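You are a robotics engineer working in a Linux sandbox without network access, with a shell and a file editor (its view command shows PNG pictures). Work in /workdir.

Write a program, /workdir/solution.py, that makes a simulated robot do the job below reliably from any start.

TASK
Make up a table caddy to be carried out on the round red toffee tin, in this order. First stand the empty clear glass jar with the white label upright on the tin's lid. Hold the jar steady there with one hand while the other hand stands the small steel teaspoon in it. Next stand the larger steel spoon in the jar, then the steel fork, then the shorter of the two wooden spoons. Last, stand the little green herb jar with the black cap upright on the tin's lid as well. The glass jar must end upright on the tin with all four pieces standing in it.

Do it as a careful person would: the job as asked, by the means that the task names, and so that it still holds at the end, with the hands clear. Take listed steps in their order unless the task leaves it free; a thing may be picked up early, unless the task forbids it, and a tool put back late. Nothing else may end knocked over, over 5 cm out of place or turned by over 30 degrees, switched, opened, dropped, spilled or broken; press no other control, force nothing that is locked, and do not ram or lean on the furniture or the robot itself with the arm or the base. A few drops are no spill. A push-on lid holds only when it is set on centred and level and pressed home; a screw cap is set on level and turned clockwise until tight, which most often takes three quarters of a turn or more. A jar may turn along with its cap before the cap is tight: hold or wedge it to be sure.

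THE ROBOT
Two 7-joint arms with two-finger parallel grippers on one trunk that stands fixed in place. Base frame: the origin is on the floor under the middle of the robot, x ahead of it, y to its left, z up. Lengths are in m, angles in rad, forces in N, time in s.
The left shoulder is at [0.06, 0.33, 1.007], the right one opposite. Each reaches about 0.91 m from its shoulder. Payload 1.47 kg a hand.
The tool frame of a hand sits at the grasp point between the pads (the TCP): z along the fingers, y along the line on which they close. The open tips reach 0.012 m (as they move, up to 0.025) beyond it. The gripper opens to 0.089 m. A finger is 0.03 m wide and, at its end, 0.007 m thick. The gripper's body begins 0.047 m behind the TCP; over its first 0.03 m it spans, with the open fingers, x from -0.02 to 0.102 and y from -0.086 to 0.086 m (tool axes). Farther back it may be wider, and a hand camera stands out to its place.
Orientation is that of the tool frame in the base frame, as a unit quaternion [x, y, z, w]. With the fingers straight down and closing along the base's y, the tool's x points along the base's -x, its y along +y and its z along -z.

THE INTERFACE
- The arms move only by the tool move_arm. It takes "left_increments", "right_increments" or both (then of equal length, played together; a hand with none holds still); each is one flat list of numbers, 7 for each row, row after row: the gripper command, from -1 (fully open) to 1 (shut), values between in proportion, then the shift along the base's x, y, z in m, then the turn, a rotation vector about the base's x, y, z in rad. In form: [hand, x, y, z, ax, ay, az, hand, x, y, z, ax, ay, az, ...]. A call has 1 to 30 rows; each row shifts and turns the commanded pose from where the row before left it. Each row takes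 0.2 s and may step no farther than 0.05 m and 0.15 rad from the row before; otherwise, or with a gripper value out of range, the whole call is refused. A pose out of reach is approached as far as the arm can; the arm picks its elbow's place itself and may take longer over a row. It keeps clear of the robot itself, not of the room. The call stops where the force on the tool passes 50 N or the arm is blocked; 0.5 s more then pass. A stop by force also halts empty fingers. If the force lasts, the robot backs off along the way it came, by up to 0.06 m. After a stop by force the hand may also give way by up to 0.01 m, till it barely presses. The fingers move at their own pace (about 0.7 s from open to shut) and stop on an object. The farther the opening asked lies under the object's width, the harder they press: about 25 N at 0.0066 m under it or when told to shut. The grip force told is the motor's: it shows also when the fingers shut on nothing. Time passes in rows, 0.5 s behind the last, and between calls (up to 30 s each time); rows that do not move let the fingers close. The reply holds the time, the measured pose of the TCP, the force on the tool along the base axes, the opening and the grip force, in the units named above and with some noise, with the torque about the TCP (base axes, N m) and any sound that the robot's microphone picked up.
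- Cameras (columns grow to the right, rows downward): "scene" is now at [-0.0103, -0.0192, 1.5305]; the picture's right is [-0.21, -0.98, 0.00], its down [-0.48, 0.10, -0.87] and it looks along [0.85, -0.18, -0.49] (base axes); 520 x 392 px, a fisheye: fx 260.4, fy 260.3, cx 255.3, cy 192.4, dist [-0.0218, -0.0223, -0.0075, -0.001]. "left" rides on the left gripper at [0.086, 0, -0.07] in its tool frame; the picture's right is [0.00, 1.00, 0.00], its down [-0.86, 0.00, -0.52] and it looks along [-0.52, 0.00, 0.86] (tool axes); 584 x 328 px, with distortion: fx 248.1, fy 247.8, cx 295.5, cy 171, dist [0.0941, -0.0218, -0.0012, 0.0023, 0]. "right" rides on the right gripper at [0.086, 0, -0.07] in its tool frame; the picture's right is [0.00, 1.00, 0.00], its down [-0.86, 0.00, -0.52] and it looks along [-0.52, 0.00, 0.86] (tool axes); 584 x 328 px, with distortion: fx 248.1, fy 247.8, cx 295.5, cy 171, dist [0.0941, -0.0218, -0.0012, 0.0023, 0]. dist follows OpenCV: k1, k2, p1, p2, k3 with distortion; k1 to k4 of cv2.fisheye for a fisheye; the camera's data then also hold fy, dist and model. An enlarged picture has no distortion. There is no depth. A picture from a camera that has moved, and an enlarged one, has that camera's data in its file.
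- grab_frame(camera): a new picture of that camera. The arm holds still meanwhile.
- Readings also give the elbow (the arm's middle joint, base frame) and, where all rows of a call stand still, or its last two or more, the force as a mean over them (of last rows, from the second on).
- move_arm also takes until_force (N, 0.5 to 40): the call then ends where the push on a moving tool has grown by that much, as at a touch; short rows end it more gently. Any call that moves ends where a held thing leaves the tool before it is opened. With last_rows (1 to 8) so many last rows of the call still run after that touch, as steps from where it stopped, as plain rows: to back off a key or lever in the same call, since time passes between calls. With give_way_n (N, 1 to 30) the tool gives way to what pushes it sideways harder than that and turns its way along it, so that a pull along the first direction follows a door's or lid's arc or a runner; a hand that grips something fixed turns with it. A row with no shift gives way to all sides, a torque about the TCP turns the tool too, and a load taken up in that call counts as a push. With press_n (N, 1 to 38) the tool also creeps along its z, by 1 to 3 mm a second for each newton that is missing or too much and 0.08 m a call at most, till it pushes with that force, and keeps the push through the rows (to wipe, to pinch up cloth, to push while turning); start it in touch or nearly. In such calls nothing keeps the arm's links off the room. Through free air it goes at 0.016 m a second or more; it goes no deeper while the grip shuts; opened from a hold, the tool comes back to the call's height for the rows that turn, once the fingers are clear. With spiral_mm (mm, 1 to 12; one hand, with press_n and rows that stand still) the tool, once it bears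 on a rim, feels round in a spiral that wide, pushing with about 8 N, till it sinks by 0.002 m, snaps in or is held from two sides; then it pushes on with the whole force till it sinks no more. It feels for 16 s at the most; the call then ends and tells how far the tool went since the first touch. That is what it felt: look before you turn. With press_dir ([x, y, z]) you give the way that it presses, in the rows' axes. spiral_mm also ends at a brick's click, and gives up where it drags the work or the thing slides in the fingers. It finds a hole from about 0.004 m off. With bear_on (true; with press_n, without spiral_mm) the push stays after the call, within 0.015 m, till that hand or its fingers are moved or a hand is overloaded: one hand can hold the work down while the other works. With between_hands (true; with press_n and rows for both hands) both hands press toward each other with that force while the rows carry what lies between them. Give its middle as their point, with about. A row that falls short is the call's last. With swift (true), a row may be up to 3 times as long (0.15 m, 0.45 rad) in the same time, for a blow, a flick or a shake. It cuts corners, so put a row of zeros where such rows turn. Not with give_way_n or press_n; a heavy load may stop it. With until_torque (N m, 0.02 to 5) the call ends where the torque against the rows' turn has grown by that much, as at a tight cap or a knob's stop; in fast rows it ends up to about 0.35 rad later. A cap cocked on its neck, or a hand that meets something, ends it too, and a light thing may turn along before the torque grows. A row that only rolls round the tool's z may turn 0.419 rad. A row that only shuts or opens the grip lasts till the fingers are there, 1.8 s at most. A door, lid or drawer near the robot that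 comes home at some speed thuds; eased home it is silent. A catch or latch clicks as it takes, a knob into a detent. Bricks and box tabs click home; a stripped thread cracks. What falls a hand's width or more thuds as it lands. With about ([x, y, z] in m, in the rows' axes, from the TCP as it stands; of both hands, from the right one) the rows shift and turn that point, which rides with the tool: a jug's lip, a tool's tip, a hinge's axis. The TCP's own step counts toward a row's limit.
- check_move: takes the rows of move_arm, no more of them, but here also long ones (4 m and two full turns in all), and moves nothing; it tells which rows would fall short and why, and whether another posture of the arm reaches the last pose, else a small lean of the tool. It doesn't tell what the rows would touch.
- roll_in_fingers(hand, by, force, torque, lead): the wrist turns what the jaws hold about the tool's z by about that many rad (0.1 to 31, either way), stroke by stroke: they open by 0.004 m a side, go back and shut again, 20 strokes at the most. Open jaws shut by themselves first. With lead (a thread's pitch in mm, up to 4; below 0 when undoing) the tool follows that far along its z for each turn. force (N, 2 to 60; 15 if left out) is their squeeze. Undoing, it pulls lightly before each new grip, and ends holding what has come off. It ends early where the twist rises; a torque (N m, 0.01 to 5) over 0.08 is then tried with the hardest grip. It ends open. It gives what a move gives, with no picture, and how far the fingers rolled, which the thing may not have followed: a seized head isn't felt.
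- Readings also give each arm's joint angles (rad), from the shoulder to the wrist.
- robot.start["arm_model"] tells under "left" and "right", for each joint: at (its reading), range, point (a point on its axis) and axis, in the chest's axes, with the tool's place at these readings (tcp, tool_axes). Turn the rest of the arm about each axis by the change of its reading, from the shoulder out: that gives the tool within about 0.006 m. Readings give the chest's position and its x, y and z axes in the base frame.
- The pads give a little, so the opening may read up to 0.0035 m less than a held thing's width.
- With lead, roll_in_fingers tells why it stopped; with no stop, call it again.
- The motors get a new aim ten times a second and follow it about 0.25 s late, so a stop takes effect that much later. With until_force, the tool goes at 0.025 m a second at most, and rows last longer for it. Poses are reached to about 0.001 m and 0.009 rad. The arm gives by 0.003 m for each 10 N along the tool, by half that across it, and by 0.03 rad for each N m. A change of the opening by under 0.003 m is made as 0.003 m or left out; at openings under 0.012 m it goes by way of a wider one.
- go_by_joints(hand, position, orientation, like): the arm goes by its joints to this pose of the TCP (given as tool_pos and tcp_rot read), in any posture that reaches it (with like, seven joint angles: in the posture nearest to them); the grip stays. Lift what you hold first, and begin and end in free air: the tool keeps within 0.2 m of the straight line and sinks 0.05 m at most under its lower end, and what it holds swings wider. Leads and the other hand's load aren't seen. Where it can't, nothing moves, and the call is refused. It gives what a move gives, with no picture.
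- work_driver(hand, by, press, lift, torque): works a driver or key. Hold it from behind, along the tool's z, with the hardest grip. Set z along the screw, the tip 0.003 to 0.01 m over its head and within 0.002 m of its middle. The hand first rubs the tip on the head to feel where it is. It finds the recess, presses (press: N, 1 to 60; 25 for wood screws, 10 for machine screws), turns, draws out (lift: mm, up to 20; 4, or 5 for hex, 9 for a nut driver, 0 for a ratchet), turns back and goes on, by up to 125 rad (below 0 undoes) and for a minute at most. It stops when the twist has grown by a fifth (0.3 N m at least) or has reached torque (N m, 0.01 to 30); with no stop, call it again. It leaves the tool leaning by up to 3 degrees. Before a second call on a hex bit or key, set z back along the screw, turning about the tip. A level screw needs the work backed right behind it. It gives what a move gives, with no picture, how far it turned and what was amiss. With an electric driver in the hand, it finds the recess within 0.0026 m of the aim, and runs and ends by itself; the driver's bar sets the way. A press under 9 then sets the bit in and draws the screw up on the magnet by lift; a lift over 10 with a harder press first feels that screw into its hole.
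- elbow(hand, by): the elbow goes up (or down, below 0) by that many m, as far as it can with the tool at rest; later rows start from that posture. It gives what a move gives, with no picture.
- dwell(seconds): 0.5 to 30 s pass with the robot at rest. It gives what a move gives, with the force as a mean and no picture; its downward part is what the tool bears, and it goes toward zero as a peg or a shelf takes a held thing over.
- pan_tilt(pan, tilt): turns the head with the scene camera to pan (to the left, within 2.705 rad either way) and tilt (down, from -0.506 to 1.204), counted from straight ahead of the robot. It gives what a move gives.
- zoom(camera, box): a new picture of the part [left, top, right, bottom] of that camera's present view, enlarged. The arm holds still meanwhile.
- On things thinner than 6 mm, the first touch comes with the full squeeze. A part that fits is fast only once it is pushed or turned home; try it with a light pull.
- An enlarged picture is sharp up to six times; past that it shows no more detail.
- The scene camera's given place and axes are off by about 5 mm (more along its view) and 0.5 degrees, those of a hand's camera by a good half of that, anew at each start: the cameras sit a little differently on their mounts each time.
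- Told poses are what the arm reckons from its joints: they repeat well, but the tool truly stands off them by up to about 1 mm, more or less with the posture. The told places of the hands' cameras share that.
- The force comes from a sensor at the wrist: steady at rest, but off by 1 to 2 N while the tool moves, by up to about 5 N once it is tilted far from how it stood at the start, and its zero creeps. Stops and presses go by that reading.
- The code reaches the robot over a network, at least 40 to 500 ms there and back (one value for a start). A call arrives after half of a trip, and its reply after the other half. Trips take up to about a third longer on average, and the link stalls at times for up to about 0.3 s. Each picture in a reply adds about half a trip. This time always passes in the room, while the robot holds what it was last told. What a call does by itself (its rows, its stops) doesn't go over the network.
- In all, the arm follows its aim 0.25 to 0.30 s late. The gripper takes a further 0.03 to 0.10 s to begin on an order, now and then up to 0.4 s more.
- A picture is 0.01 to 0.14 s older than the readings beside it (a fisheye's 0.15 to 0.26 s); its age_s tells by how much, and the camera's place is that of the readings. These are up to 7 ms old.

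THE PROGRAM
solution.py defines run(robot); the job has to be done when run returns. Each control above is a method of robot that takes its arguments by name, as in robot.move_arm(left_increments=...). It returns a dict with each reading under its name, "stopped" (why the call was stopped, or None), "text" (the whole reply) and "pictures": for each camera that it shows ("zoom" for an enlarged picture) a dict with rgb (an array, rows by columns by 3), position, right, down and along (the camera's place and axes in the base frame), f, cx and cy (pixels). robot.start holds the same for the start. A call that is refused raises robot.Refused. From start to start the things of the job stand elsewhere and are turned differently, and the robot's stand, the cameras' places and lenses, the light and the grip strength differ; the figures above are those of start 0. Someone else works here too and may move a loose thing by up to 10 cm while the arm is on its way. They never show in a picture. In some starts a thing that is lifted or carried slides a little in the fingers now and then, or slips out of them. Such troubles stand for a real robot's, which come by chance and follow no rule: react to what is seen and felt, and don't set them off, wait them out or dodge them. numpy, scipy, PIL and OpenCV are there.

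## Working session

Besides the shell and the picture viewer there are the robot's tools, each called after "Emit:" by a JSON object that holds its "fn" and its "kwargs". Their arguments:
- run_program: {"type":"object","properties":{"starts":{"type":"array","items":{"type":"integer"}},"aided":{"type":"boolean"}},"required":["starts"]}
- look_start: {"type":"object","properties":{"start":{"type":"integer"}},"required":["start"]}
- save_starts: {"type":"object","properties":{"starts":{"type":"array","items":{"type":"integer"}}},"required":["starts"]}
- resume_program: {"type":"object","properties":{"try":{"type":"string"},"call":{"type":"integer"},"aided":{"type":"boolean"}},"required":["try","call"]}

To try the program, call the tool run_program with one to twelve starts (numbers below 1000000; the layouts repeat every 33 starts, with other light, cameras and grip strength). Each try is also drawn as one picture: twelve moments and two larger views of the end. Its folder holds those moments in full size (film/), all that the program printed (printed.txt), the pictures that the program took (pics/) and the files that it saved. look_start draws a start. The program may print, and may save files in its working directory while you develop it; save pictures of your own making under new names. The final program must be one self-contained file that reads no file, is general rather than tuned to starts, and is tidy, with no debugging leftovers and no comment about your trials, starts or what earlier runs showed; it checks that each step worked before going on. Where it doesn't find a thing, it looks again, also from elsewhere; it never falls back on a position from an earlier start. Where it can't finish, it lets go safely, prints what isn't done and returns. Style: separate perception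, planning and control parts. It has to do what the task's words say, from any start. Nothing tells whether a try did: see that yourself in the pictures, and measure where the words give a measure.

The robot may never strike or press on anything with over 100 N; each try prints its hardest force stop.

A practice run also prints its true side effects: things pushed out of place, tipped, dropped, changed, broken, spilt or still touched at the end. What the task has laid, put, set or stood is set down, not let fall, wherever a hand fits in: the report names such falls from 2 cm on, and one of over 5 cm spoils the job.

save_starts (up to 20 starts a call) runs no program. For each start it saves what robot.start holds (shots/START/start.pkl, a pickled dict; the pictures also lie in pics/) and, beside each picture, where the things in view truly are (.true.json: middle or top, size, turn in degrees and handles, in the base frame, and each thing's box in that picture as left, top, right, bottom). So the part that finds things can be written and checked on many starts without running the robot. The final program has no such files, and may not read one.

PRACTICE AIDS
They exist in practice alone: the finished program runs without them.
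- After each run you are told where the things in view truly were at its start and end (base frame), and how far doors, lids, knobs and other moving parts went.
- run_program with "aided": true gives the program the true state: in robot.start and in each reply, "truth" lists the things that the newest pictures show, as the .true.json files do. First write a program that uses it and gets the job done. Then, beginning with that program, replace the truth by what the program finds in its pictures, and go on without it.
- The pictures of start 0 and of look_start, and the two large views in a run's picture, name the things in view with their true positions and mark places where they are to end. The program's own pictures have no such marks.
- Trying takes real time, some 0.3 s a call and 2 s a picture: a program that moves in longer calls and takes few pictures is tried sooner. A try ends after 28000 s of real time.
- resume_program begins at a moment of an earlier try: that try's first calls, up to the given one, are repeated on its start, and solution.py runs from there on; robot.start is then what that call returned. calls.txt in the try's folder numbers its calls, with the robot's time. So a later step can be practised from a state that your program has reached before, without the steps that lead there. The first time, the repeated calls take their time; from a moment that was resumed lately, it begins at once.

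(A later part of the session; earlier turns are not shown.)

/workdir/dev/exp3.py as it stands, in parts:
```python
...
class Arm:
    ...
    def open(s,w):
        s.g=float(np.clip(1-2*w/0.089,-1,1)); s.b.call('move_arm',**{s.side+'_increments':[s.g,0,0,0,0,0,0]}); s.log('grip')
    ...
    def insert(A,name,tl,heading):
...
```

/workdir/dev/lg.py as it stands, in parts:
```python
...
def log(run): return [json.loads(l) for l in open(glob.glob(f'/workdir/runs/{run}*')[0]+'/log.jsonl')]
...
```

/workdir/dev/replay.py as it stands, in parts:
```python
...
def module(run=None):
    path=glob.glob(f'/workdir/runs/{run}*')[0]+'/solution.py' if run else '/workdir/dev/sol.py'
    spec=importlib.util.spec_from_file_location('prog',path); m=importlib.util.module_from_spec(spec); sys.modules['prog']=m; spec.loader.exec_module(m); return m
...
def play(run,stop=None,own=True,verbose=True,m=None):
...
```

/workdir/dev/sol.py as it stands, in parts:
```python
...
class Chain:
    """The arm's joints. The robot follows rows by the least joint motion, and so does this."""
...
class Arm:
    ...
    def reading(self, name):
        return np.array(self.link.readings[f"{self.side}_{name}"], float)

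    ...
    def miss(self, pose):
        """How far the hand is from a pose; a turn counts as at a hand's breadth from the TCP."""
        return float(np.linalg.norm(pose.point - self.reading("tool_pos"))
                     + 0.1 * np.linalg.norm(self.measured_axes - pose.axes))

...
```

```bash
cd /workdir/dev; python3 lg.py 024_start207 20 110 teaspoon | cut -c1-190
```

```text
20 move_a park<go_over t35 R(0.329 -0.420 1.150|  -0 17) g88.8 F[0, -1, 0]
21 move_a go<go_over t38 L(0.463 0.219 1.166|   0 31) g88.8 F[0, 0, 0]
22 zoom zoom<hand_view [teasp [0.48, -0.18, 0.917] 0]
23 move_a park<go_over t66 L(0.329 0.420 1.149|  -0 17) g88.8 F[0, 0, 0]
24 move_a go<go_over t69 R(0.605 -0.189 1.166|  -0 31) g88.8 F[0, 0, 0]
25 zoom zoom<hand_view [teasp [0.48, -0.18, 0.917] 0]
26 move_a go<grip_jar t73 R(0.635 -0.188 1.114|  13 62) g88.8 F[0, 0, -1]
27 move_a go<creep t76 R(0.635 -0.188 1.054|  14 62) g88.8 F[0, 0, 0]
28 zoom zoom<hand_view [teasp [0.48, -0.18, 0.917] 0]
29 move_a go<creep t80 R(0.640 -0.190 0.993|  14 63) g88.8 F[0, 0, 0]
30 move_a park<clear_han t82 R(0.636 -0.190 1.054|  14 62) g88.8 F[0, 0, -1]
31 move_a park<clear_han t83 R(0.636 -0.189 1.115|  14 62) g88.8 F[0, 0, 0]
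32 move_a park<clear_han t87 R(0.331 -0.420 1.151|  -0 17) g88.8 F[0, 0, 0]
33 zoom zoom<close_up [teasp [0.48, -0.18, 0.917] 0]
34 zoom zoom<close_up [teasp [0.48, -0.18, 0.917] 0]
35 zoom zoom<close_up [teasp [0.48, -0.18, 0.917] 0]
36 move_a go<go_over t92 R(0.604 -0.188 1.166|   0 31) g88.8 F[0, 0, 0]
37 zoom zoom<hand_view [teasp [0.48, -0.18, 0.917] 0]
38 move_a go<go_over t97 R(0.605 -0.186 1.165|   0 31) g88.8 F[0, 0, 0]
39 zoom zoom<hand_view [teasp [0.48, -0.18, 0.917] 0]
40 move_a go<grip_jar t100 R(0.635 -0.189 1.114|  12 72) g88.8 F[0, 0, 0]
41 move_a go<creep t103 R(0.635 -0.188 1.054|  12 72) g88.8 F[0, 0, -1]
42 zoom zoom<hand_view [teasp [0.48, -0.18, 0.917] 0]
43 move_a go<creep t108 R(0.635 -0.188 0.968|  12 72) g88.8 F[0, 0, -1]
44 move_a set_openi<take t110 R(0.635 -0.189 0.968|  12 72) g83.2 F[0, 0, 1]
45 move_a go<stand_jar t112 R(0.553 -0.172 1.085|  12 72) g83.2 F[0, 0, -3]
46 move_a go<stand_jar t115 R(0.476 -0.023 1.084|  12 72) g83.2 F[0, 0, -3]
47 zoom zoom<close_up [teasp [0.48, -0.18, 0.917] 0]
48 zoom zoom<hand_view [teasp [0.48, -0.18, 0.917] 0]
49 move_a feel<stand_jar t118 R(0.477 -0.025 1.045|  12 72) g83.2 F[0, 0, -1] STOP stopped in row 3 (right hand
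50 move_a set_openi<let_go t119 R(0.477 -0.025 1.045|  12 72) g88.8 F[0, 0, 0]
51 move_a park<clear_han t121 R(0.477 -0.025 1.147|  12 72) g88.8 F[0, 0, 0]
52 move_a park<clear_han t125 R(0.331 -0.420 1.150|   0 17) g88.8 F[0, 0, 0]
53 zoom zoom<close_up [teasp [0.48, -0.18, 0.917] 0]
54 zoom zoom<close_up [teasp [0.48, -0.18, 0.917] 0]
55 zoom zoom<close_up [teasp [0.48, -0.18, 0.917] 0]
56 move_a go<go_over t129 R(0.445 -0.179 1.165|  -0 31) g88.8 F[0, 0, 0]
57 zoom zoom<hand_view [teasp [0.48, -0.18, 0.917] 0]
58 move_a park<stand_pie t138 R(0.329 -0.420 1.151|   0 17) g88.8 F[0, 0, 0]
59 move_a set_openi<hover_ove t141 R(0.329 -0.420 1.151|   0 17) g29.6 F[0, 0, 0]
60 move_a go<hover_ove t145 R(0.487 -0.179 1.115| -90 -0) g29.6 F[0, -1, 0]
61 move_a go<creep t149 R(0.488 -0.181 1.023| -90 -0) g29.6 F[0, -1, 0]
62 zoom zoom<hand_view [teasp [0.48, -0.18, 0.917] 0]
63 move_a set_openi<press_on_ t151 R(0.488 -0.181 1.023| -90 -0) g0.0 F[0, 0, 0]
64 move_a feel<press_on_ t155 R(0.485 -0.181 0.947| -89 -0) g0.0 F[0, -1, 1] STOP stopped in row 6 (right hand
65 move_a slide_int<stand_pie t159 R(0.633 -0.180 0.947| -89  0) g0.0 F[-3, -1, 5]
66 move_a park<clear_han t162 R(0.635 -0.183 1.112| -89 -0) g0.0 F[0, 0, 0]
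67 move_a park<clear_han t166 R(0.330 -0.419 1.151|  -0 17) g0.0 F[0, 0, -1]
68 zoom zoom<close_up [teasp [0.622, -0.179, 0.917] 1]
69 zoom zoom<close_up [teasp [0.622, -0.179, 0.917] 1]
70 zoom zoom<close_up [teasp [0.622, -0.179, 0.917] 1]
71 move_a set_openi<go_over t169 R(0.330 -0.420 1.150|   0 17) g88.8 F[0, -1, 0]
72 move_a go<go_over t171 R(0.441 -0.181 1.165|   0 31) g88.8 F[0, -1, 0]
73 zoom zoom<hand_view [teasp [0.622, -0.179, 0.917] 1]
74 move_a go<go_over t179 R(0.584 -0.181 1.166|  -0 31) g88.8 F[0, -1, 0]
75 zoom zoom<hand_view [teasp [0.622, -0.179, 0.917] 1]
76 move_a park<stand_pie t187 R(0.329 -0.421 1.150|   0 17) g88.8 F[0, -1, 0]
77 move_a go<go_over t192 L(0.446 -0.022 1.197|   0 31) g88.8 F[0, 0, -1]
78 zoom zoom<hand_view [teasp [0.622, -0.179, 0.917] 1]
79 move_a park<fetch_tea t196 L(0.329 0.420 1.150|  -0 18) g88.8 F[0, 0, 0]
80 move_a go<steady_gl t201 L(0.450 0.109 1.116| -74 85) g88.8 F[-1, 0, 0]
81 elbow raise_elb<steady_gl t202 L(0.450 0.109 1.116| -75 85) g88.8 F[-1, 0, 0]
82 move_a go<steady_gl t203 L(0.467 0.051 1.034| -75 85) g88.8 F[-1, 0, 0]
83 zoom zoom<close_up [teasp [0.622, -0.179, 0.917] 1]
84 move_a go<creep t208 L(0.484 -0.018 1.036| -75 85) g88.8 F[-1, -1, 0]
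85 move_a set_openi<take t209 L(0.484 -0.018 1.036| -75 85) g83.6 F[-1, 0, 0]
86 move_a set_openi<hover_ove t211 R(0.330 -0.420 1.149|   0 17) g29.6 F[0, 0, 0]
87 move_a go<hover_ove t217 R(0.580 -0.179 1.116|-179 -0) g29.6 F[0, -1, 0]
88 move_a go<creep t222 R(0.578 -0.178 1.023|-180  0) g29.6 F[0, 0, 0]
89 zoom zoom<hand_view [teasp [0.622, -0.179, 0.917] 1]
90 move_a feel<pinch_pie t227 R(0.575 -0.179 0.935| 178 -0) g29.6 F[0, -1, 1] STOP stopped in row 6 (right hand
91 move_a set_openi<take t228 R(0.575 -0.179 0.935| 178 -0) g9.2 F[0, 0, 1]
92 move_a go<pick_up_p t230 R(0.575 -0.180 1.025| 178 -0) g8.8 F[0, 0, 0]
93 move_a go<pick_up_p t233 R(0.494 -0.232 1.024|  80  0) g8.8 F[0, 0, 0]
94 zoom zoom<close_up [teasp [0.485, -0.279, 1.003] -98]
95 move_a go<bring_to_ t235 R(0.472 -0.129 1.178|  68 49) g0.0 F[0, 0, 0] STOP stopped in row 7 (right hand
96 move_a park<clear_han t239 R(0.330 -0.420 1.151|   0 17) g0.0 F[0, 0, 0]
97 move_a set_openi<let_go t240 L(0.484 -0.018 1.036| -75 85) g88.8 F[-1, 0, 0]
98 move_a park<clear_han t242 L(0.460 0.070 1.035| -75 85) g88.8 F[-1, 0, 0]
99 move_a park<clear_han t244 L(0.461 0.070 1.115| -75 85) g88.8 F[-1, 0, 0]
100 move_a park<clear_han t249 L(0.329 0.419 1.150|  -0 17) g88.8 F[0, 0, 0]
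101 zoom zoom<close_up [teasp [0.457, -0.183, 0.917] -26]
102 zoom zoom<close_up [teasp [0.457, -0.183, 0.917] -26]
103 zoom zoom<close_up [teasp [0.457, -0.183, 0.917] -26]
104 move_a set_openi<go_over t252 R(0.330 -0.420 1.150|   0 17) g88.8 F[0, 0, 0]
105 move_a go<go_over t255 R(0.584 -0.181 1.166|  -0 31) g88.8 F[0, -1, 0]
106 zoom zoom<hand_view [teasp [0.457, -0.183, 0.917] -26]
107 move_a go<go_over t262 R(0.421 -0.186 1.166|  -0 31) g88.8 F[0, 0, 0]
108 zoom zoom<hand_view [teasp [0.457, -0.183, 0.917] -26]
109 move_a park<stand_pie t270 R(0.330 -0.420 1.150|  -0 17) g88.8 F[0, 0, 0]
```

```bash
cd /workdir/dev; python3 - <<'E'
import lg,numpy as np
L=lg.log('024_start207')
for n in (26,27,29,40,43):
    d=L[n]; print(n,{k:(np.round(v,3).tolist() if k.endswith('angles') or 'elbow' in k else v) for k,v in d.items() if k in('text','stopped','right_joint angles','right_elbow','heard')}); print(np.round(np.reshape(d['args']['right_increments'],(-1,7)),3)[-6:])
print(L[29].keys())
E
sed -n 28,33p ../runs/024_start207/calls.txt | cut -c1-700
```

```text
26 {'stopped': None, 'right_joint angles': [0.115, -0.115, 0.068, 2.314, -0.319, -0.148, 0.297], 'right_elbow': [0.078, -0.324, 1.304], 'heard': []}
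28 75.9 s zoom
29 79.7 s move_arm
30 81.7 s move_arm
31 83.2 s move_arm
32 87.0 s move_arm
33 87.1 s zoomTraceback (most recent call last):
  File "<stdin>", line 4, in <module>
    return _wrapfunc(a, 'reshape', shape, order=order)
    return _wrapit(obj, method, *args, **kwds)
    result = getattr(arr, method)(*args, **kwds)
ValueError: cannot reshape array of size 1 into shape (7)
```

```bash
cd /workdir; cat src/c_plan.py
```

```text
# ======================================================================================
# Planning
# ======================================================================================

FULL_OPENING = 0.089
PINCH_OPENING = 0.030
ROW_STEP, ROW_TURN = 0.035, 0.125
LOOK_DOWN = 0.545         # the lean at which a hand's camera looks straight down
CAMERA = np.array([0.086, 0.0, -0.07])
STAND_LEAN = deg(76)      # a pinched piece then hangs 14 degrees off the vertical
PALM = -0.046             # the hand's body begins here, along the tool's z
TRAVEL = WORKTOP + 0.205  # at this height the hand passes over all that stands on the worktop
CARRY_GAP = 0.04          # a jar is carried this far over what it crosses, as it may slide in the fingers
SAFE_GAP = 0.012          # more room than this round the hand counts for nothing


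def finger_reach(opening):
    """How far the finger tips stand beyond the TCP."""
    return float(np.interp(opening, [0.0, 0.035, 0.06, FULL_OPENING], [0.025, 0.025, 0.0215, 0.012]))


@lru_cache(maxsize=None)
def hand_points(opening):
    """Points on the outside of the hand and wrist, in the tool frame."""
    half, tip = opening / 2, finger_reach(opening)
    joint = np.array([half + 0.018, tip - 0.041])
    knuckle = np.array([np.interp(opening, [0.0, 0.023, FULL_OPENING], [0.056, 0.066, 0.088]),
                        np.interp(opening, [0.0, 0.023, FULL_OPENING], [-0.040, -0.045, -0.068])])
    points = []
    for side in (-1, 1):
        for x in (-0.015, 0.0, 0.015):
            points += [(x, side * (half + out), tip - back)
                       for out, back in ((0.0, 0.0), (0.007, 0.0), (0.012, 0.014), (0.012, 0.028), (0.018, 0.041))]
        for x, share in product((-0.007, 0.007), (0.25, 0.5, 0.75, 1.0)):
            y, z = joint + share * (knuckle - joint)
            points.append((x, side * y, z))
        for z, depth in ((-0.047, 0.020), (-0.07, 0.025), (-0.095, 0.030), (-0.13, 0.037)):
            points += [(side * depth, y, z) for y in np.linspace(-0.052, 0.052, 5)]
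        points += [(x, side * 0.015, z) for x, z in ((0.068, -0.064), (0.094, -0.048), (0.108, -0.072), (0.083, -0.090),
                                                     (0.06, -0.12), (-0.054, -0.078), (-0.054, -0.13))]
    for z, angle in product((-0.16, -0.2, -0.25, -0.29), np.arange(8) * np.pi / 4):
        points.append((0.046 * np.cos(angle), 0.046 * np.sin(angle), z))
    return np.array(points)


def steps_along(route, step=ROW_STEP, turn=ROW_TURN):
    """The poses, one for each row, that lead from the route's first pose through the others."""
    poses = []
    for a, b in zip(route, route[1:]):
        rows = max(np.linalg.norm(b.point - a.point) / step, np.hypot(b.azimuth - a.azimuth, b.lean - a.lean) / turn)
        count = int(np.ceil(rows))
        poses += [Pose(a.point + t * (b.point - a.point), a.azimuth + t * (b.azimuth - a.azimuth),
                       a.lean + t * (b.lean - a.lean)) for t in np.arange(1, count + 1) / max(count, 1)]
    return poses or route[-1:]


def route_room(route, opening, posts, load=()):
    """The least room that the hand and its load (points of the tool frame) have along a route."""
    local = np.vstack([hand_points(opening), np.reshape(load, (-1, 3))])
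    return room_round([pose.to_base(local) for pose in [route[0]] + steps_along(route, 0.02)], posts)


def overhang(pose, opening, limit):
    """How far the hand reaches past a limit toward the back of the worktop. What stands there is not known."""
    return max(pose.to_base(hand_points(opening))[:, 0].max() - limit, 0.0)


class Chain:
    """The arm's joints. The robot follows rows by the least joint motion, and so does this."""

    def __init__(self, start, side):
        model = start["arm_model"][side]
        origin, frame = np.array(start["chest position"]), np.array(start["chest axes"]).T
        self.zero, self.limits = np.array(model["at"]), np.array(model["range"])
        self.pivots = np.array(model["point"]) @ frame.T + origin
        self.axes = unit(np.array(model["axis"]) @ frame.T)
        self.tcp = frame @ model["tcp"] + origin
        self.tool = Rotation.from_matrix(frame @ np.array(model["tool_axes"]).T).as_matrix()

    def forward(self, joints):
        """The TCP, the tool's axes and the Jacobian."""
        turned, shift, pivots, axes = np.eye(3), np.zeros(3), [], []
        turns = Rotation.from_rotvec(self.axes * (joints - self.zero)[:, None]).as_matrix()
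        for pivot, axis, turn in zip(self.pivots, self.axes, turns):
            pivots.append(turned @ pivot + shift)
            axes.append(turned @ axis)
            shift = shift + turned @ (pivot - turn @ pivot)
            turned = turned @ turn
        tcp, axes = turned @ self.tcp + shift, np.array(axes)
        return tcp, turned @ self.tool, np.vstack([np.cross(axes, tcp - np.array(pivots)).T, axes.T])

    def solve(self, joints, pose, rounds=12):
        """The nearest joint angles that reach the pose, or None."""
        joints, wanted = np.array(joints, float), pose.axes
        for _ in range(rounds):
            tcp, axes, jacobian = self.forward(joints)
            error = np.r_[pose.point - tcp, turn_between(axes, wanted)]
            if np.linalg.norm(error) < 5e-4:
                return joints
            for _ in range(2):
                change = jacobian.T @ np.linalg.solve(jacobian @ jacobian.T + 1e-5 * np.eye(6), error)
                at_stop = np.where(change > 0, joints >= self.limits[:, 1], joints <= self.limits[:, 0])
                if not at_stop.any():
                    break
                jacobian = jacobian * ~at_stop
            joints = np.clip(joints + change * min(1.0, 0.4 / np.abs(change).max()), *self.limits.T)
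        return None

    def follow(self, joints, route):
        """The joint angles at the route's end, or None if it leads out of reach, folds the elbow
        to its stop or spins a joint."""
        for pose in steps_along(route):
            before, joints = joints, self.solve(joints, pose)
            if (joints is None or joints[3] > self.limits[3, 1] - 0.06
                    or (np.abs(joints - before) > [1.0, 1.0, 1.0, 0.45, 0.45, 0.45, 0.45]).any()):
                return None
        return joints


@dataclass(frozen=True, eq=False)
class Plan:
    """The way to a grip (high over it, hovering, the grip itself) and the way on with the load."""
    reach: list
    carry: list
    merit: float = 0.0
    pinch: "Pinch" = None


def first_followable(arm, plans):
    """The best of the plans that the arm can follow from where it is."""
    for plan in sorted(plans, key=lambda plan: -plan.merit):
        if arm.chain.follow(arm.joints, [arm.pose] + plan.reach + plan.carry) is not None:
            return plan
    return None


def windings(azimuth):
    azimuth = nearest_angle(azimuth, 0.0)
    return [a for a in (azimuth, azimuth - 2 * np.pi, azimuth + 2 * np.pi) if abs(a) < deg(197)]


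def camera_over(point, height, azimuth=0.0):
    """The pose from which the hand's camera looks straight down on a point."""
    return Pose(np.zeros(3), azimuth, LOOK_DOWN).placing(CAMERA, point + height * UP)


def plan_look(arm, spot, height, posts):
    """The way to where the hand's camera looks down on a spot from that height, or higher if need be."""
    plans, azimuth = [], nearest_angle(0.0, arm.pose.azimuth)
    for rise in np.arange(0.0, 0.13, 0.02):
        pose = camera_over(at_height(spot, height + rise), 0.0, azimuth)
        for way in ([pose], [arm.pose.at(max(pose.point[2], arm.pose.point[2])), pose]):
            room = route_room([arm.pose, *way], FULL_OPENING, posts)
            if room > 0.004:
                plans.append(Plan(way, [], min(room, 0.02) - 0.1 * rise - 0.001 * len(way)))
    return first_followable(arm, plans)


def contents_posts(glass, kinds):
    """The room that pieces may take up above the jar's mouth, whichever way they lean."""
    longest = max((kind.length for kind in kinds), default=0.0)
    return [post(glass.on_axis(0.88 * along - 0.02), 0.47 * along - 0.022, 0.025)
            for along in np.arange(longest, 0.14, -0.025)]


def glass_seat(tin):
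    """The glass jar stands a little to the left and back, which leaves room for the herb jar."""
    return at_height(tin.spot + 0.028 * heading(deg(65)), LID)


def herb_seat(tin, glass, sign):
    """Across the lid from the glass jar, on the side of the arm that brings it if there is room."""
    seats = [at_height(tin.spot + out * heading(angle), LID)
             for out, angle in product((0.057, 0.066), deg(np.arange(0, 360, 5)))]
    return max(seats, key=lambda seat: min(apart(seat, glass.spot), 0.08) - 0.5 * apart(seat, tin.spot)
               + 0.02 * (seat - tin.spot) @ heading(sign * deg(115)))


def roomiest_way(start, end, opening, posts, load):
    """A way between two poses, straight or round one corner, and the room that it has."""
    line = end.point - start.point
    aside = np.cross(UP, line) / max(np.linalg.norm(line), 1e-6)
    best = [start, end], min(route_room([start, end], opening, posts, load), SAFE_GAP)
    for swerve, share in product((-0.04, 0.04, -0.08, 0.08), (0.3, 0.6)):
        if best[1] < SAFE_GAP:
            way = [start, replace(start, point=start.point + share * line + swerve * aside), end]
            room = min(route_room(way, opening, posts, load), SAFE_GAP)
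            best = (way, room) if room > best[1] + 0.002 else best
    return best


def jar_opening(shape):
    return min(2 * shape.radius + 0.028, FULL_OPENING)


def jar_grips(jar):
    """Grips across the jar's body. An upright jar is taken from the side, as low as the palm
    allows. A fallen one is taken from above, the camera toward its top."""
    shape, grips = jar.shape, []
    if jar.fallen:
        for azimuth, lean, share in product(windings(jar.yaw), deg([-20, -10, 0, 10]), (0.45, 0.55, 0.65, 0.72)):
            depth = max(shape.radius, finger_reach(2 * shape.radius) + 0.008)
            grips.append(Pose(at_height(jar.on_axis(share * shape.height), jar.spot[2] + depth + 0.006), azimuth, lean))
    else:
        step = np.pi / 2 if shape.power > 2 else np.pi / 9
        azimuths = [a for a in nearest_angle(jar.yaw, 0.0, step) + step * np.arange(-6, 7) if abs(a) < deg(125)]
        for azimuth, lean in product(azimuths, deg([72, 62, 50, 36])):
            options = [Pose(jar.on_axis(height) - 0.007 * heading(azimuth), azimuth, lean)
                       for height in np.arange(0.47, 0.85, 0.03) * shape.height]
            grips += [grip for grip in options if grip.to_tool(jar.hull())[:, 2].min() > PALM][:1]
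    return grips


def back_limit(jar, seat):
    """The worktop is taken to be free of unknown things up to the back of the jar or of the tin."""
    return max(jar.hull()[:, 0].max(), seat[0] + 0.12)


def jar_ways(jar, grip, seat, tries):
    """The way to a grip (high, hovering, the grip) and the pose to which the jar is then lifted. The hand
    comes straight down, unless a finger has to go behind a jar at the back, where tall things may stand:
    then it comes in along its fingers, closer to the jar with each try, and goes up aslant."""
    top = jar.hull()[:, 2].max()
    hover = grip.at(max(top + 0.03, LID + 0.03))
    lifted = grip.moved((max(seat[2] - jar.spot[2], 0.0) + CARRY_GAP + 0.02 * jar.fallen) * UP)
    if not jar.fallen and overhang(grip, jar_opening(jar.shape), back_limit(jar, seat)) > 0.015:
        grip = grip.moved(-min(0.0015 + 0.002 * tries, 0.006) * heading(0.0))
        hover, lifted = grip.moved(-0.07 * grip.axes[:, 2]), lifted.moved(-0.025 * heading(0.0))
    return [hover.at(max(top + 0.045, TRAVEL)), hover, grip], lifted


def over_seat(grip, jar, seat, azimuth):
    """The pose in which the gripped jar hangs upright, a little over the seat."""
    bearing = Pose(np.zeros(3), azimuth, grip.lean + (np.pi / 2 if jar.fallen else 0.0))
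    return bearing.placing(grip.to_tool(jar.foot), seat + CARRY_GAP * UP)


def plan_jar(arm, jar, seat, bearings, posts, tried):
    """Grip a jar and carry it to over its seat, where the hand is to have one of the bearings.
    Grips like those that were tried count for less."""
    shape, opening, rated = jar.shape, jar_opening(jar.shape), []
    for grip in jar_grips(jar):
        reach, lifted = jar_ways(jar, grip, seat, len(tried))
        room = min(route_room(reach, opening, posts), route_room([grip, lifted], opening, posts))
        risk = 0.3 * overhang(grip, opening, back_limit(jar, seat))
        security = 0.0 if jar.fallen else 0.25 * (jar.spot[2] + 0.47 * shape.height - grip.point[2])
        poise = -0.02 * max(grip.lean + deg(10), 0.0) if jar.fallen else 0.004 * grip.lean
        swing = min(abs(grip.azimuth - bearing) for bearing in bearings)
        repeats = sum(1 + (grip.lean == other.lean) for other in tried if abs(grip.azimuth - other.azimuth) < 0.15)
        if room > -0.002:
            merit = min(3 * room - 0.012, room, SAFE_GAP) - risk + security + poise - 0.003 * swing - 0.003 * repeats
            rated.append((merit, reach, lifted))
    for _, reach, lifted in sorted(rated, key=lambda entry: -entry[0]):
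        plans, grip = [], reach[-1]
        for bearing in bearings:
            over = over_seat(grip, jar, seat, bearing)
            near = over.moved(-0.03 * heading(bearing))
            way, room = roomiest_way(lifted, near, 2 * shape.radius, posts, grip.to_tool(jar.hull()))
            if room > 0.002:
                plans.append(Plan(reach, [*way, over], room - 0.004 * abs(bearing - grip.azimuth)))
        plan = first_followable(arm, plans)
        if plan:
            return plan
    return None


def plan_steadying(arm, glass):
    """Come in level from the arm's own side and take the jar low, so that its mouth stays free."""
    plans = []
    azimuth = nearest_angle(glass.yaw, -arm.sign * deg(75), np.pi / 2)
    for lean in deg([85, 80]):
        grip = Pose(glass.spot + 0.047 * UP - 0.006 * heading(azimuth), azimuth, lean)
        back = grip.moved(-0.07 * heading(azimuth))
        plans.append(Plan([back.moved(0.08 * UP - 0.06 * heading(azimuth)), back, grip], [], lean))
    return first_followable(arm, plans)


@dataclass(frozen=True)
class Pinch:
    """How the finger tips meet a lying piece: where along it, how far the hand leans (which lifts
    its camera over a neighbour) and how far it is turned off the piece's line. Turned across the
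    piece, the tips are shut and only press on it."""
    along: float
    lean: float = 0.0
    turn: float = 0.0

    @property
    def is_press(self):
        return self.turn not in (0.0, np.pi)

    def pose(self, piece, near=None):
        """The hand's pose with the finger tips on the surface, wound like the azimuth given."""
        azimuth = piece.yaw + np.pi + self.turn
        bearing = Pose(np.zeros(3), azimuth if near is None else nearest_angle(azimuth, near), self.lean)
        tip = np.array([0.0, 0.0, finger_reach(0.0)])
        return bearing.placing(tip, at_height(piece.spine(self.along), piece.spot[2] + 0.015 * abs(np.sin(self.lean))))

    def reach(self, piece, near=None):
        grip = self.pose(piece, near)
        return [grip.at(max(grip.point[2] + 0.085, LID + 0.035)), grip]

    def held_spine(self, piece):
        """The piece's middle line in the tool frame, foot first."""
        return self.pose(piece).to_tool(piece.spine(np.linspace(0.0, piece.kind.length, 9)))


def hanging(spine, azimuth, foot):
    """The pose in which a piece (its spine given in the tool frame) hangs with its foot there."""
    upward = spine[-1] - spine[0]
    lean = np.clip(STAND_LEAN + np.arctan2(upward[2] - 0.01, upward[0]), deg(-15), deg(88))
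    return Pose(np.zeros(3), azimuth, lean).placing(spine[0], foot)


def way_into_mouth(glass, azimuth, spine):
    """The way over the rim and down, till the piece's foot hangs just within the jar's mouth."""
    return [hanging(spine, azimuth, glass.on_axis(GLASS.height + rise) - back * heading(azimuth))
            for back, rise in ((0.07, 0.042), (0.0, 0.042), (0.004, -0.02))]


def ways_to_floor(glass, azimuth, spine):
    """Ways on from the mouth, best first. The foot goes down on the hand's side, so that the piece
    comes to lean away from the hand, clear of the next one."""
    for back, aside in ((0.019, 0.0), (0.032, 0.0), (0.016, 0.018), (0.016, -0.018)):
        axis = glass.spot + aside * heading(azimuth + np.pi / 2)
        yield [hanging(spine, azimuth, axis - share * back * heading(azimuth) + height * UP)
               for share, height in ((0.3, GLASS.height - 0.02), (0.8, 0.06), (1.0, 0.03), (1.0, -0.025))]


def ways_to_tin(grip, glass, azimuth):
    """Ways from a pinch to beside the tin, each with a cost. While the hand turns toward the azimuth,
    the piece stays low and well in from the worktop's edge."""
    side = -np.sign(azimuth)
    place = glass.spot + [0.01, side * np.clip(side * (grip.point[1] - glass.spot[1]), 0.21, 0.3), 0.0]
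    for height, share in product((0.09, 0.13, 0.18), (0.85, 0.5, 1.0)):
        lifted = grip.moved(height * UP)
        turning = [Pose(at_height(place, lifted.point[2]), grip.azimuth + part * (azimuth - grip.azimuth), grip.lean)
                   for part in (0.2, share)]
        yield 0.03 * height + 0.002 * abs(share - 0.85), [lifted, *turning]


def plan_piece(arm, piece, glass, posts, least_room, tried):
    """Pinch the handle from above, the camera on the side away from the foot, and turn the hand
    nearly level, so that the piece hangs foot down over the jar. Pinches that were tried come last."""
    pinches = []
    for (rank, along), lean in product(enumerate(piece.kind.grips), (0.0, 0.15, 0.3, -0.2, -0.4)):
        pinch = Pinch(along, lean)
        room = route_room(pinch.reach(piece), PINCH_OPENING, posts)
        is_past_the_end = lean < 0.0 and along > piece.kind.length - 0.017
        if room >= least_room and not is_past_the_end:
            pinches.append((min(room, SAFE_GAP) - 0.003 * rank - 0.02 * abs(lean) - 0.002 * tried.count(pinch), pinch))
    for _, pinch in sorted(pinches, key=lambda entry: -entry[0]):
        plans, spine, load = [], pinch.held_spine(piece), pinch.pose(piece).to_tool(piece.hull())
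        for azimuth, swing in product(windings(pinch.pose(piece).azimuth), deg([62, 72])):
            hover, grip = pinch.reach(piece, azimuth)
            high = grip.at(max(TRAVEL, hover.point[2]))
            coming = route_room([arm.pose, high], PINCH_OPENING, posts)
            for cost, way in ways_to_tin(grip, glass, -arm.sign * swing):
                carry = way + way_into_mouth(glass, -arm.sign * swing, spine)
                rooms = [coming, *(route_room(leg, 0.01, posts, load) for leg in (carry[:3], carry[2:4]))]
                cost += 0.01 * swing + 0.0005 * abs(azimuth - carry[-1].azimuth)
                plans.append(Plan([high, hover, grip], carry, np.minimum(rooms, SAFE_GAP).sum() - cost, pinch))
        plan = first_followable(arm, plans)
        if plan:
            return plan
    return None


def useful_shifts(piece, posts, is_free):
    """Shifts of a piece over open worktop after which there is room to pinch it, best first, with
    their merits. It may brush other pieces on the way, but nothing that stands. It follows a
    finger best toward its foot."""
    kind, shifts = piece.kind, []
    spine = piece.spine(np.linspace(0.0, kind.length, 12))
    was_free = is_free(spine)
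    standing = [entry for entry in posts if entry[4] > piece.spot[2] + 0.03]
    least = min(0.012, room_round(spine, standing) - 0.004)
    hands = [Pinch(along, lean).pose(piece).to_base(hand_points(PINCH_OPENING))
             for along, lean in product(kind.grips[:2], (0.0, 0.15))]
    for distance, askew in product(0.02 * 1.2 ** np.arange(15), deg(np.arange(-180, 180, 15))):
        shift = distance * heading(piece.yaw + askew)
        swept = np.concatenate([spine + share * shift for share in np.linspace(0.1, 1.0, 10)])
        if is_free(swept)[np.tile(was_free, 10)].all() and room_round(swept, standing) > least:
            room = max(room_round(hand + shift, posts) for hand in hands)
            brushing = np.mean(clearances(swept, posts) < 0.004)
            if room > 0.007:
                cost = (0.12 + 2 * brushing) * distance + 0.016 * min(abs(askew), 1.0)
                shifts.append((min(room, 0.025) - cost, shift))
    return sorted(shifts, key=lambda entry: -entry[0])


def slide_holds(piece, posts, tried):
    """The holds by which a piece can be slid, best first, with their merits: a pinch on the handle
    with the camera to either side, or a press across it, best near its middle."""
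    kind, holds = piece.kind, []
    pinches = product(np.linspace(*kind.handle, 4), (0.0, np.pi))
    presses = product(np.array([0.17, 0.35, 0.45, 0.55, 0.68, 0.85]) * kind.length, deg([90, -90, 65, -65, 115, -115]))
    for (along, turn), lean in product([*pinches, *presses], (0.0, 0.15, -0.15, 0.35, -0.35, 0.6)):
        hold = Pinch(along, lean, turn)
        reach, opening = hold.reach(piece), 0.0 if hold.is_press else PINCH_OPENING
        room = route_room(reach, opening, posts)
        if room > 0.002:
            doubt = 0.02 * abs(along / kind.length - 0.45) + 0.01 * abs(np.cos(turn)) if hold.is_press else 0.005
            repeats = sum(other.turn == turn and abs(other.along - along) < 0.025 for other in tried)
            holds.append((-doubt - 0.015 * abs(lean) - 0.008 * repeats
                          - 0.1 * overhang(reach[-1], opening, piece.hull()[:, 0].max()), hold, room))
    return sorted(holds, key=lambda entry: -entry[0] - min(entry[2], SAFE_GAP))


def plan_slide(arm, piece, posts, is_free, tried):
    """Where there is no room for a pinch that lets the piece be stood up: slide it into the open.
    Any way other than toward its foot, a pinch takes it along more surely than a press."""
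    shifts, holds = useful_shifts(piece, posts, is_free), slide_holds(piece, posts, tried)
    for first, some_shifts in product((0, 12, 24), (shifts[:4], shifts[4::len(shifts) // 16 + 1])):
        plans = []
        for (worth, hold, _), (gain, shift) in product(holds[first:first + 12], some_shifts):
            hover, grip = hold.reach(piece)
            grip = grip.moved(0.008 * hold.is_press * UP)
            way = [hover.at(max(TRAVEL, hover.point[2])), hover, grip, grip.moved(shift), hover.moved(shift)]
            room = route_room(way, 0.0 if hold.is_press else PINCH_OPENING, posts)
            askew = min(abs(nearest_angle(azimuth_of(shift) - piece.yaw, 0.0)), 1.0)
            merit = worth + gain + min(room, SAFE_GAP) - 0.012 * askew * hold.is_press
            for azimuth in windings(grip.azimuth) * (room > 0.002):
                wound = [replace(pose, azimuth=azimuth) for pose in way]
                plans.append(Plan(wound[:3], wound[3:], merit - 0.001 * abs(azimuth), hold))
        plan = first_followable(arm, plans)
        if plan:
            return plan
    return None


def plan_return(arm):
    """The way from free air to the rest pose: outward first, and round the wrist's dead centre."""
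    pose, rest = arm.pose, arm.rest
    out = replace(pose, point=rest.point + [0.07, -arm.sign * 0.08, 0.03])
    halfway = replace(pose, point=(pose.point + out.point) / 2)
    ways = [[halfway, rest], [halfway, replace(out, lean=rest.lean), rest]]
    return next((way for way in ways if arm.chain.follow(arm.joints, [pose, *way]) is not None), [out])
```

```bash
cd /workdir/dev; cat logger.py; python3 - <<'E'
import lg,numpy as np
L=lg.log('024_start207')
for n in (26,27,29,30,40,41,43):
    d=L[n]; print(n,{k:(np.round(v,3).tolist() if k.endswith('angles') or 'elbow' in k else v) for k,v in d.items() if k in('text','stopped','right_joint angles','right_elbow','heard','args','clock','right_tool_pos')})
E
```

```text
class _Logged:
    def __init__(s,robot):
        s._r=robot; s.start=robot.start; s.Refused=robot.Refused; s._f=open('log.jsonl','w'); s._n=0; s._put('start',{},robot.start)
    def _put(s,name,k,r):
        import json,sys,time
        f=sys._getframe(2); st=[]
        while f: st.append(f.f_code.co_name+':'+str(f.f_lineno)); f=f.f_back
        d={a:b for a,b in r.items() if a not in('pictures','text')}
        d.update(n=s._n,call=name,args={a:(len(b)//7 if a.endswith('increments') else b) for a,b in k.items()},stack=st,pics=list(r.get('pictures',{})),heard=[l for l in r.get('text','').split('\n') if 'heard' in l],cpu=time.process_time())
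        s._f.write(json.dumps(d,default=lambda o:o.tolist())+'\n'); s._f.flush(); s._n+=1
    def __getattr__(s,name):
        def f(**k):
            r=getattr(s._r,name)(**k); s._put(name,k,r); return r
        return f
_run=run
def run(robot): _run(_Logged(robot))
26 {'stopped': None, 'clock': 72.8, 'right_tool_pos': [0.6353, -0.188, 1.1139], 'right_joint angles': [0.115, -0.115, 0.068, 2.314, -0.319, -0.148, 0.297], 'right_elbow': [0.078, -0.324, 1.304], 'args': {'right_increments': 5}, 'heard': []}
27 {'stopped': None, 'clock': 75.8, 'right_tool_pos': [0.6349, -0.1878, 1.0545], 'right_joint angles': [0.009, -0.016, 0.22, 2.403, -0.051, -0.325, 0.051], 'right_elbow': [0.107, -0.318, 1.301], 'args': {'right_increments': 4, 'until_force': 5.0}, 'heard': []}
29 {'stopped': None, 'clock': 79.7, 'right_tool_pos': [0.6397, -0.19, 0.9927], 'right_joint angles': [-0.04, 0.166, 0.312, 2.438, 0.098, -0.564, -0.119], 'right_elbow': [0.158, -0.318, 1.288], 'args': {'right_increments': 4, 'until_force': 5.0}, 'heard': []}
30 {'stopped': None, 'clock': 81.7, 'right_tool_pos': [0.6358, -0.1895, 1.054], 'right_joint angles': [-0.072, -0.01, 0.312, 2.405, 0.009, -0.339, -0.003], 'right_elbow': [0.108, -0.317, 1.301], 'args': {'right_increments': 7}, 'heard': []}
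40 {'stopped': None, 'clock': 100.4, 'right_tool_pos': [0.6351, -0.1885, 1.1142], 'right_joint angles': [-1.1, -0.197, 1.213, 2.389, -0.328, -0.48, 0.442], 'right_elbow': [0.086, -0.272, 1.298], 'args': {'right_increments': 6}, 'heard': []}
41 {'stopped': None, 'clock': 103.4, 'right_tool_pos': [0.6354, -0.1881, 1.0541], 'right_joint angles': [-1.691, -0.257, 1.824, 2.447, -0.218, -0.665, 0.389], 'right_elbow': [0.121, -0.25, 1.287], 'args': {'right_increments': 4, 'until_force': 5.0}, 'heard': []}
43 {'stopped': None, 'clock': 107.9, 'right_tool_pos': [0.6352, -0.1882, 0.9675], 'right_joint angles': [-1.998, -0.565, 2.107, 2.452, -0.197, -0.935, 0.572], 'right_elbow': [0.176, -0.185, 1.24], 'args': {'right_increments': 5, 'until_force': 5.0}, 'heard': []}
```

```bash
cd /workdir/dev; python3 - <<'E'
import lg,numpy as np,glob,json
L=lg.log('024_start207')
print(L[0]['arm_model']['right']['range'])
mx=[]
for f in sorted(glob.glob('/workdir/runs/02[0-4]*/log.jsonl')):
    M=[json.loads(l) for l in open(f)]
    j=[(max(d['right_joint angles'][3],d['left_joint angles'][3]),d['n']) for d in M if 'right_joint angles' in d]
    mx.append((round(max(j)[0],3),f.split('/')[-2],max(j)[1]))
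print(sorted(mx)[-12:])
E
grep -l "fell short" ../runs/*/printed.txt; cat /tmp/rp.py; cat replay.py
```

```text
[[-3.05433, 3.05433], [-2.02458, 2.05949], [-3.05433, 3.05433], [-0.05236, 3.15905], [-3.05433, 3.05433], [-1.65806, 3.10669], [-3.05433, 3.05433]]
[(3.004, '021_start157', 164), (3.016, '021_start148', 163), (3.032, '021_start146', 216), (3.032, '023_start169', 176), (3.035, '020_start113', 203), (3.049, '023_start176', 168), (3.075, '020_start126', 179), (3.086, '021_start137', 285), (3.089, '024_start212', 187), (3.129, '023_start196', 155), (3.142, '024_start200', 216), (3.159, '024_start207', 254)]
../runs/007_start11/printed.txt
../runs/007_start4/printed.txt
../runs/010_start19/printed.txt
../runs/012_start3/printed.txt
../runs/015_start13/printed.txt
../runs/017_start108/printed.txt
../runs/018_start108/printed.txt
../runs/020_start115/printed.txt
../runs/024_start207/printed.txt
import sys; sys.path.insert(0,'/workdir/dev')
from replay import *
play(sys.argv[1],None,own=False,verbose=False); print('done')
"""replay a logged run through a program: python3 replay.py RUN [own|cur] -> import and use"""
import sys,glob,importlib.util,json,pickle,numpy as np
from common import *
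from lg import log,shots,fn
class End(Exception): pass
class Replay:
    class Refused(Exception): pass
    def __init__(s,run,stop=None,hook=None):
        s.L=log(run); s.P={e['n']:p for e,p,l in shots(run)}; s.n=0; s.stop=stop; s.hook=hook
        s.start=dict(s.L[0]); k=int(run.split('start')[1])
        if 'arm_model' not in s.start: s.start['arm_model']=start(k if k<36 else k%33)['arm_model']
    def __getattr__(s,name):
        def f(**k):
            s.n+=1
            if s.n>=len(s.L) or (s.stop and s.n>s.stop): raise End()
            e=dict(s.L[s.n])
            if e['call']!=name: raise End(f'diverged at {s.n}: {name} vs {e["call"]}')
            e['pictures']={e['pics'][0]:load(s.P[s.n])} if e['pics'] else {}
            if s.hook: s.hook(s.n)
            return e
        return f
def module(run=None):
    path=glob.glob(f'/workdir/runs/{run}*')[0]+'/solution.py' if run else '/workdir/dev/sol.py'
    spec=importlib.util.spec_from_file_location('prog',path); m=importlib.util.module_from_spec(spec); sys.modules['prog']=m; spec.loader.exec_module(m); return m
def tx(t): return 'None' if t is None else '%s(%.3f %.3f %.2f|%.0f%s)'%(t.what.name,*t.spot,np.degrees(t.yaw)%360,' F' if t.fallen and hasattr(t,'shape') else '')
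def play(run,stop=None,own=True,verbose=True,m=None):
    m=m or module(run if own else None); r=Replay(run,stop); C=m.Caddy(r)
    if verbose:
        s0=m.search
        def search(*a,**k):
            f=s0(*a,**k); print('   n',r.n,'search',tx(f.thing),'%.1f'%f.rating); return f
        m.search=search
    try: C.make()
    except End as e: print('end',r.n,e)
    return m,C,r
if __name__=='__main__':
    play(sys.argv[1],int(sys.argv[2]) if len(sys.argv)>2 else None)
```

```bash
cd /workdir/dev; cat > /tmp/t207.py <<'E'
import sys; sys.path.insert(0,'/workdir/dev')
from replay import *
m=module('024_start207')
rr=m.Arm.run_rows
def run_rows(self,poses,options):
    o=rr(self,poses,options)
    print(self.link.robot.n,[ (np.round(p.point,4).tolist(),round(np.degrees(p.azimuth),1),round(np.degrees(p.lean),1)) for p in poses[-2:]],o, self.reading('tool_pos'), round(self.miss(poses[-1]),4))
    return o
m.Arm.run_rows=run_rows
play('024_start207',30,m=m,verbose=False)
E
python3 /tmp/t207.py | tail -6
```

```text
26 [([0.6294, -0.1886, 1.1251], np.float64(10.9), np.float64(55.8)), ([0.6354, -0.1886, 1.115], np.float64(13.6), np.float64(62.0))] Outcome.DONE [ 0.6353 -0.188   1.1139] 0.0023
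27 [([0.6354, -0.1886, 1.0692], np.float64(13.6), np.float64(62.0)), ([0.6354, -0.1886, 1.054], np.float64(13.6), np.float64(62.0))] Outcome.DONE [ 0.6349 -0.1878  1.0545] 0.0024
29 [([0.6354, -0.1886, 0.999], np.float64(13.6), np.float64(62.0)), ([0.6354, -0.1886, 0.9807], np.float64(13.6), np.float64(62.0))] Outcome.FAILED [ 0.6397 -0.19    0.9927] 0.0163
Setback: the right hand was stopped or fell short.
30 [([0.6397, -0.19, 1.0555], np.float64(13.6), np.float64(63.4)), ([0.6397, -0.19, 1.066], np.float64(13.6), np.float64(63.4))] Outcome.FAILED [ 0.6358 -0.1895  1.054 ] 0.0155
end 31 
```

```bash
cd /workdir/dev; python3 - <<'E'
import lg,numpy as np,sol
L=lg.log('024_start207')
for d in L[:60]:
    for t in d.get('truth',[]):
        if t['name']=='spice jar' and d['pics']: print(d['n'],np.round(t['centre'],4),t['yaw'])
ch=sol.Chain(L[0],'right')
from scipy.spatial.transform import Rotation
def piv(ch,joints):
    turned,shift,P,A=np.eye(3),np.zeros(3),[],[]
    turns=Rotation.from_rotvec(ch.axes*(joints-ch.zero)[:,None]).as_matrix()
    for p,a,t in zip(ch.pivots,ch.axes,turns):
        P.append(turned@p+shift);A.append(turned@a); shift=shift+turned@(p-t@p); turned=turned@t
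    return np.array(P),np.array(A)
for n in (29,43):
    P,A=piv(ch,np.array(L[n]['right_joint angles'])); print(n); print(np.round(np.c_[P,A],3))
E
ls ../runs/024_start207/film
```

```text
0 [ 0.349 -0.203  0.959] 148.0
2 [ 0.349 -0.203  0.959] 148.0
6 [ 0.349 -0.203  0.959] 148.0
7 [ 0.349 -0.203  0.959] 148.0
8 [ 0.349 -0.203  0.959] 148.0
10 [ 0.349 -0.203  0.959] 148.0
12 [ 0.349 -0.203  0.959] 148.0
13 [ 0.349 -0.203  0.959] 148.0
14 [ 0.349 -0.203  0.959] 148.0
15 [ 0.349 -0.203  0.959] 148.0
17 [ 0.349 -0.203  0.959] 148.0
19 [ 0.349 -0.203  0.959] 148.0
22 [ 0.349 -0.203  0.959] 148.0
25 [ 0.349 -0.203  0.959] 148.0
28 [ 0.349 -0.203  0.959] 148.0
33 [ 0.349 -0.203  0.959] 149.0
34 [ 0.349 -0.203  0.959] 149.0
35 [ 0.349 -0.203  0.959] 149.0
37 [ 0.349 -0.203  0.959] 149.0
39 [ 0.349 -0.203  0.959] 149.0
42 [ 0.349 -0.203  0.959] 149.0
47 [ 0.349 -0.203  0.959] 149.0
48 [ 0.349 -0.203  0.959] 149.0
53 [ 0.349 -0.203  0.959] 149.0
54 [ 0.349 -0.203  0.959] 149.0
55 [ 0.349 -0.203  0.959] 149.0
57 [ 0.349 -0.203  0.959] 149.0
29
[[ 0.06  -0.33   1.007  0.     0.     1.   ]
 [ 0.06  -0.33   1.007  0.04   0.999  0.   ]
 [ 0.109 -0.332  1.296  0.165 -0.007  0.986]
 [ 0.158 -0.318  1.288 -0.264  0.963  0.051]
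 [ 0.39  -0.241  1.035  0.489  0.179 -0.854]
 [ 0.39  -0.241  1.035 -0.182  0.978  0.101]
 [ 0.509 -0.221  1.059  0.869  0.208 -0.448]]
43
[[ 0.06  -0.33   1.007  0.     0.     1.   ]
 [ 0.06  -0.33   1.007  0.91  -0.415  0.   ]
 [ 0.125 -0.187  1.254  0.222  0.487  0.845]
 [ 0.176 -0.185  1.24  -0.164  0.873 -0.46 ]
 [ 0.395 -0.28   0.983  0.44  -0.353 -0.826]
 [ 0.395 -0.28   0.983 -0.334  0.789 -0.515]
 [ 0.496 -0.217  1.014  0.932  0.195 -0.305]]
00_0s.png
01_24s.png
02_73s.png
03_92s.png
04_125s.png
05_169s.png
06_217s.png
07_277s.png
08_346s.png
09_411s.png
10_514s.png
11_606s.png
```

```bash
cd /workdir/dev; cat > /tmp/wr.py <<'E'
import sys; sys.path.insert(0,'/workdir/dev')
import lg,numpy as np,sol,glob,json
from scipy.spatial.transform import Rotation
def piv(ch,joints):
    turned,shift,P,A=np.eye(3),np.zeros(3),[],[]
    turns=Rotation.from_rotvec(ch.axes*(joints-ch.zero)[:,None]).as_matrix()
    for p,a,t in zip(ch.pivots,ch.axes,turns):
        P.append(turned@p+shift);A.append(turned@a); shift=shift+turned@(p-t@p); turned=turned@t
    return np.array(P),np.array(A)
SZ={'spice jar':(0.022,0.049),'tin of toffees':(0.092,0.04),'glass jar':(0.045,0.055),'salt canister':(0.045,0.08)}
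def dist(p,c,r,h):
    return np.hypot(np.maximum(np.linalg.norm(p[:,:2]-c[:2],axis=1)-r,0),np.maximum(np.abs(p[:,2]-c[2])-h,0)).min()
if __name__=='__main__':
  out=[]
  for pre in sys.argv[1:]:
   for f in sorted(glob.glob(f'/workdir/runs/{pre}*/log.jsonl')):
    L=[json.loads(l) for l in open(f)]
    if 'arm_model' not in L[0]: continue
    ch={h:sol.Chain(L[0],h) for h in('left','right')}; T={}; best={}
    for d in L:
        for t in d.get('truth',[]):
            if t['name'] in SZ and 'centre' in t: T[t['name']]=np.array(t['centre'])
        for h in ch:
            if h+'_increments' in d['args'] or d['args'].get('hand')==h:
                P,A=piv(ch[h],np.array(d[h+'_joint angles']))
                seg=P[5]+np.linspace(-0.06,0.015,6)[:,None]*A[5]
                fore=P[5]-np.linspace(0,0.25,8)[:,None]*A[4]
                pts=np.vstack([seg,fore])
                for k,c in list(T.items())+[('top',None)]:
                    v=(np.hypot(np.maximum(0.33-pts[:,0],0),np.maximum(pts[:,2]-0.91,0)).min() if c is None else dist(pts,c,*SZ[k]))-0.04
                    if v<best.get(k,(9,))[0]: best[k]=(v,d['n'],[s.split(':')[0] for s in d['stack'] if s.split(':')[0] in('stand_glass','stand_herb','steady_glass','lower_into_jar','pinch_piece','press_on_piece','slide_into_the_open','bring_to_mouth','park')][:1])
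    print(f.split('/')[-2],' '.join('%s %.3f@%d%s'%(k[:5],*v[:2],v[2][0][:11] if v[2] else '') for k,v in best.items() if v[0]<0.04))
E
python3 /tmp/wr.py 019 020 021 023 024
```

```text
019_start113 glass -0.013@148lower_into_ tin o 0.030@186 top -0.007@68steady_glas
019_start115 glass 0.012@224lower_into_ tin o 0.038@218 top -0.006@143steady_glas
019_start124 glass -0.027@220lower_into_ tin o -0.004@78park top -0.006@131steady_glas
019_start126 top -0.013@82steady_glas
019_start130 glass 0.006@112lower_into_ tin o 0.030@128 top 0.008@49steady_glas
019_start132 glass -0.027@126 tin o 0.001@67steady_glas spice 0.008@29stand_glass top 0.013@65steady_glas
020_start113 glass -0.018@136lower_into_ tin o 0.029@99steady_glas top -0.009@70steady_glas
020_start115 
020_start126 glass -0.031@144lower_into_ tin o 0.035@159pinch_piece top -0.007@103park
021_start133 glass -0.023@107lower_into_ tin o -0.002@70steady_glas top 0.026@88park
021_start137 glass -0.013@252 tin o -0.017@164steady_glas top -0.002@210park
021_start141 glass -0.010@239lower_into_ tin o 0.011@156park spice 0.013@29stand_glass top 0.003@198park
021_start146 glass -0.029@152lower_into_ tin o 0.002@86steady_glas top 0.007@112steady_glas
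021_start148 glass 0.020@129lower_into_ tin o 0.039@144pinch_piece top 0.015@68steady_glas
021_start154 glass 0.002@114lower_into_ tin o 0.022@52steady_glas top 0.018@71park
021_start157 glass -0.033@108lower_into_ tin o 0.021@71steady_glas top -0.007@87park
021_start163 glass 0.017@272lower_into_ tin o 0.028@52steady_glas top 0.021@71park
023_start166 glass -0.021@107 top -0.006@86park
023_start169 glass -0.007@142lower_into_ tin o -0.023@84steady_glas spice 0.028@97 top 0.008@49steady_glas
023_start174 glass -0.021@163steady_glas tin o -0.040@163steady_glas spice 0.005@28stand_glass top -0.002@83park
023_start176 glass -0.040@134 tin o 0.037@148pinch_piece top -0.040@69steady_glas
023_start180 glass -0.002@111lower_into_ tin o -0.021@52steady_glas top 0.019@68park
023_start182 glass -0.019@129lower_into_ tin o 0.035@71steady_glas top 0.007@88park
023_start187 glass -0.006@113lower_into_ tin o 0.029@128pinch_piece top 0.000@51steady_glas
023_start189 glass -0.009@130lower_into_ tin o 0.014@52steady_glas top -0.004@52steady_glas
023_start191 glass 0.008@132lower_into_ tin o 0.009@86park top 0.018@66steady_glas
023_start196 glass 0.009@115 tin o 0.029@129pinch_piece top 0.007@71park
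024_start200 glass 0.001@146pinch_piece tin o 0.029@146pinch_piece top -0.008@87park
024_start203 glass -0.014@125 tin o -0.009@87park top 0.024@68steady_glas
024_start207 glass -0.022@195 tin o -0.011@135steady_glas spice -0.003@29stand_glass top -0.006@85steady_glas
024_start212 glass -0.028@106lower_into_ tin o -0.013@86park top 0.027@87park
```

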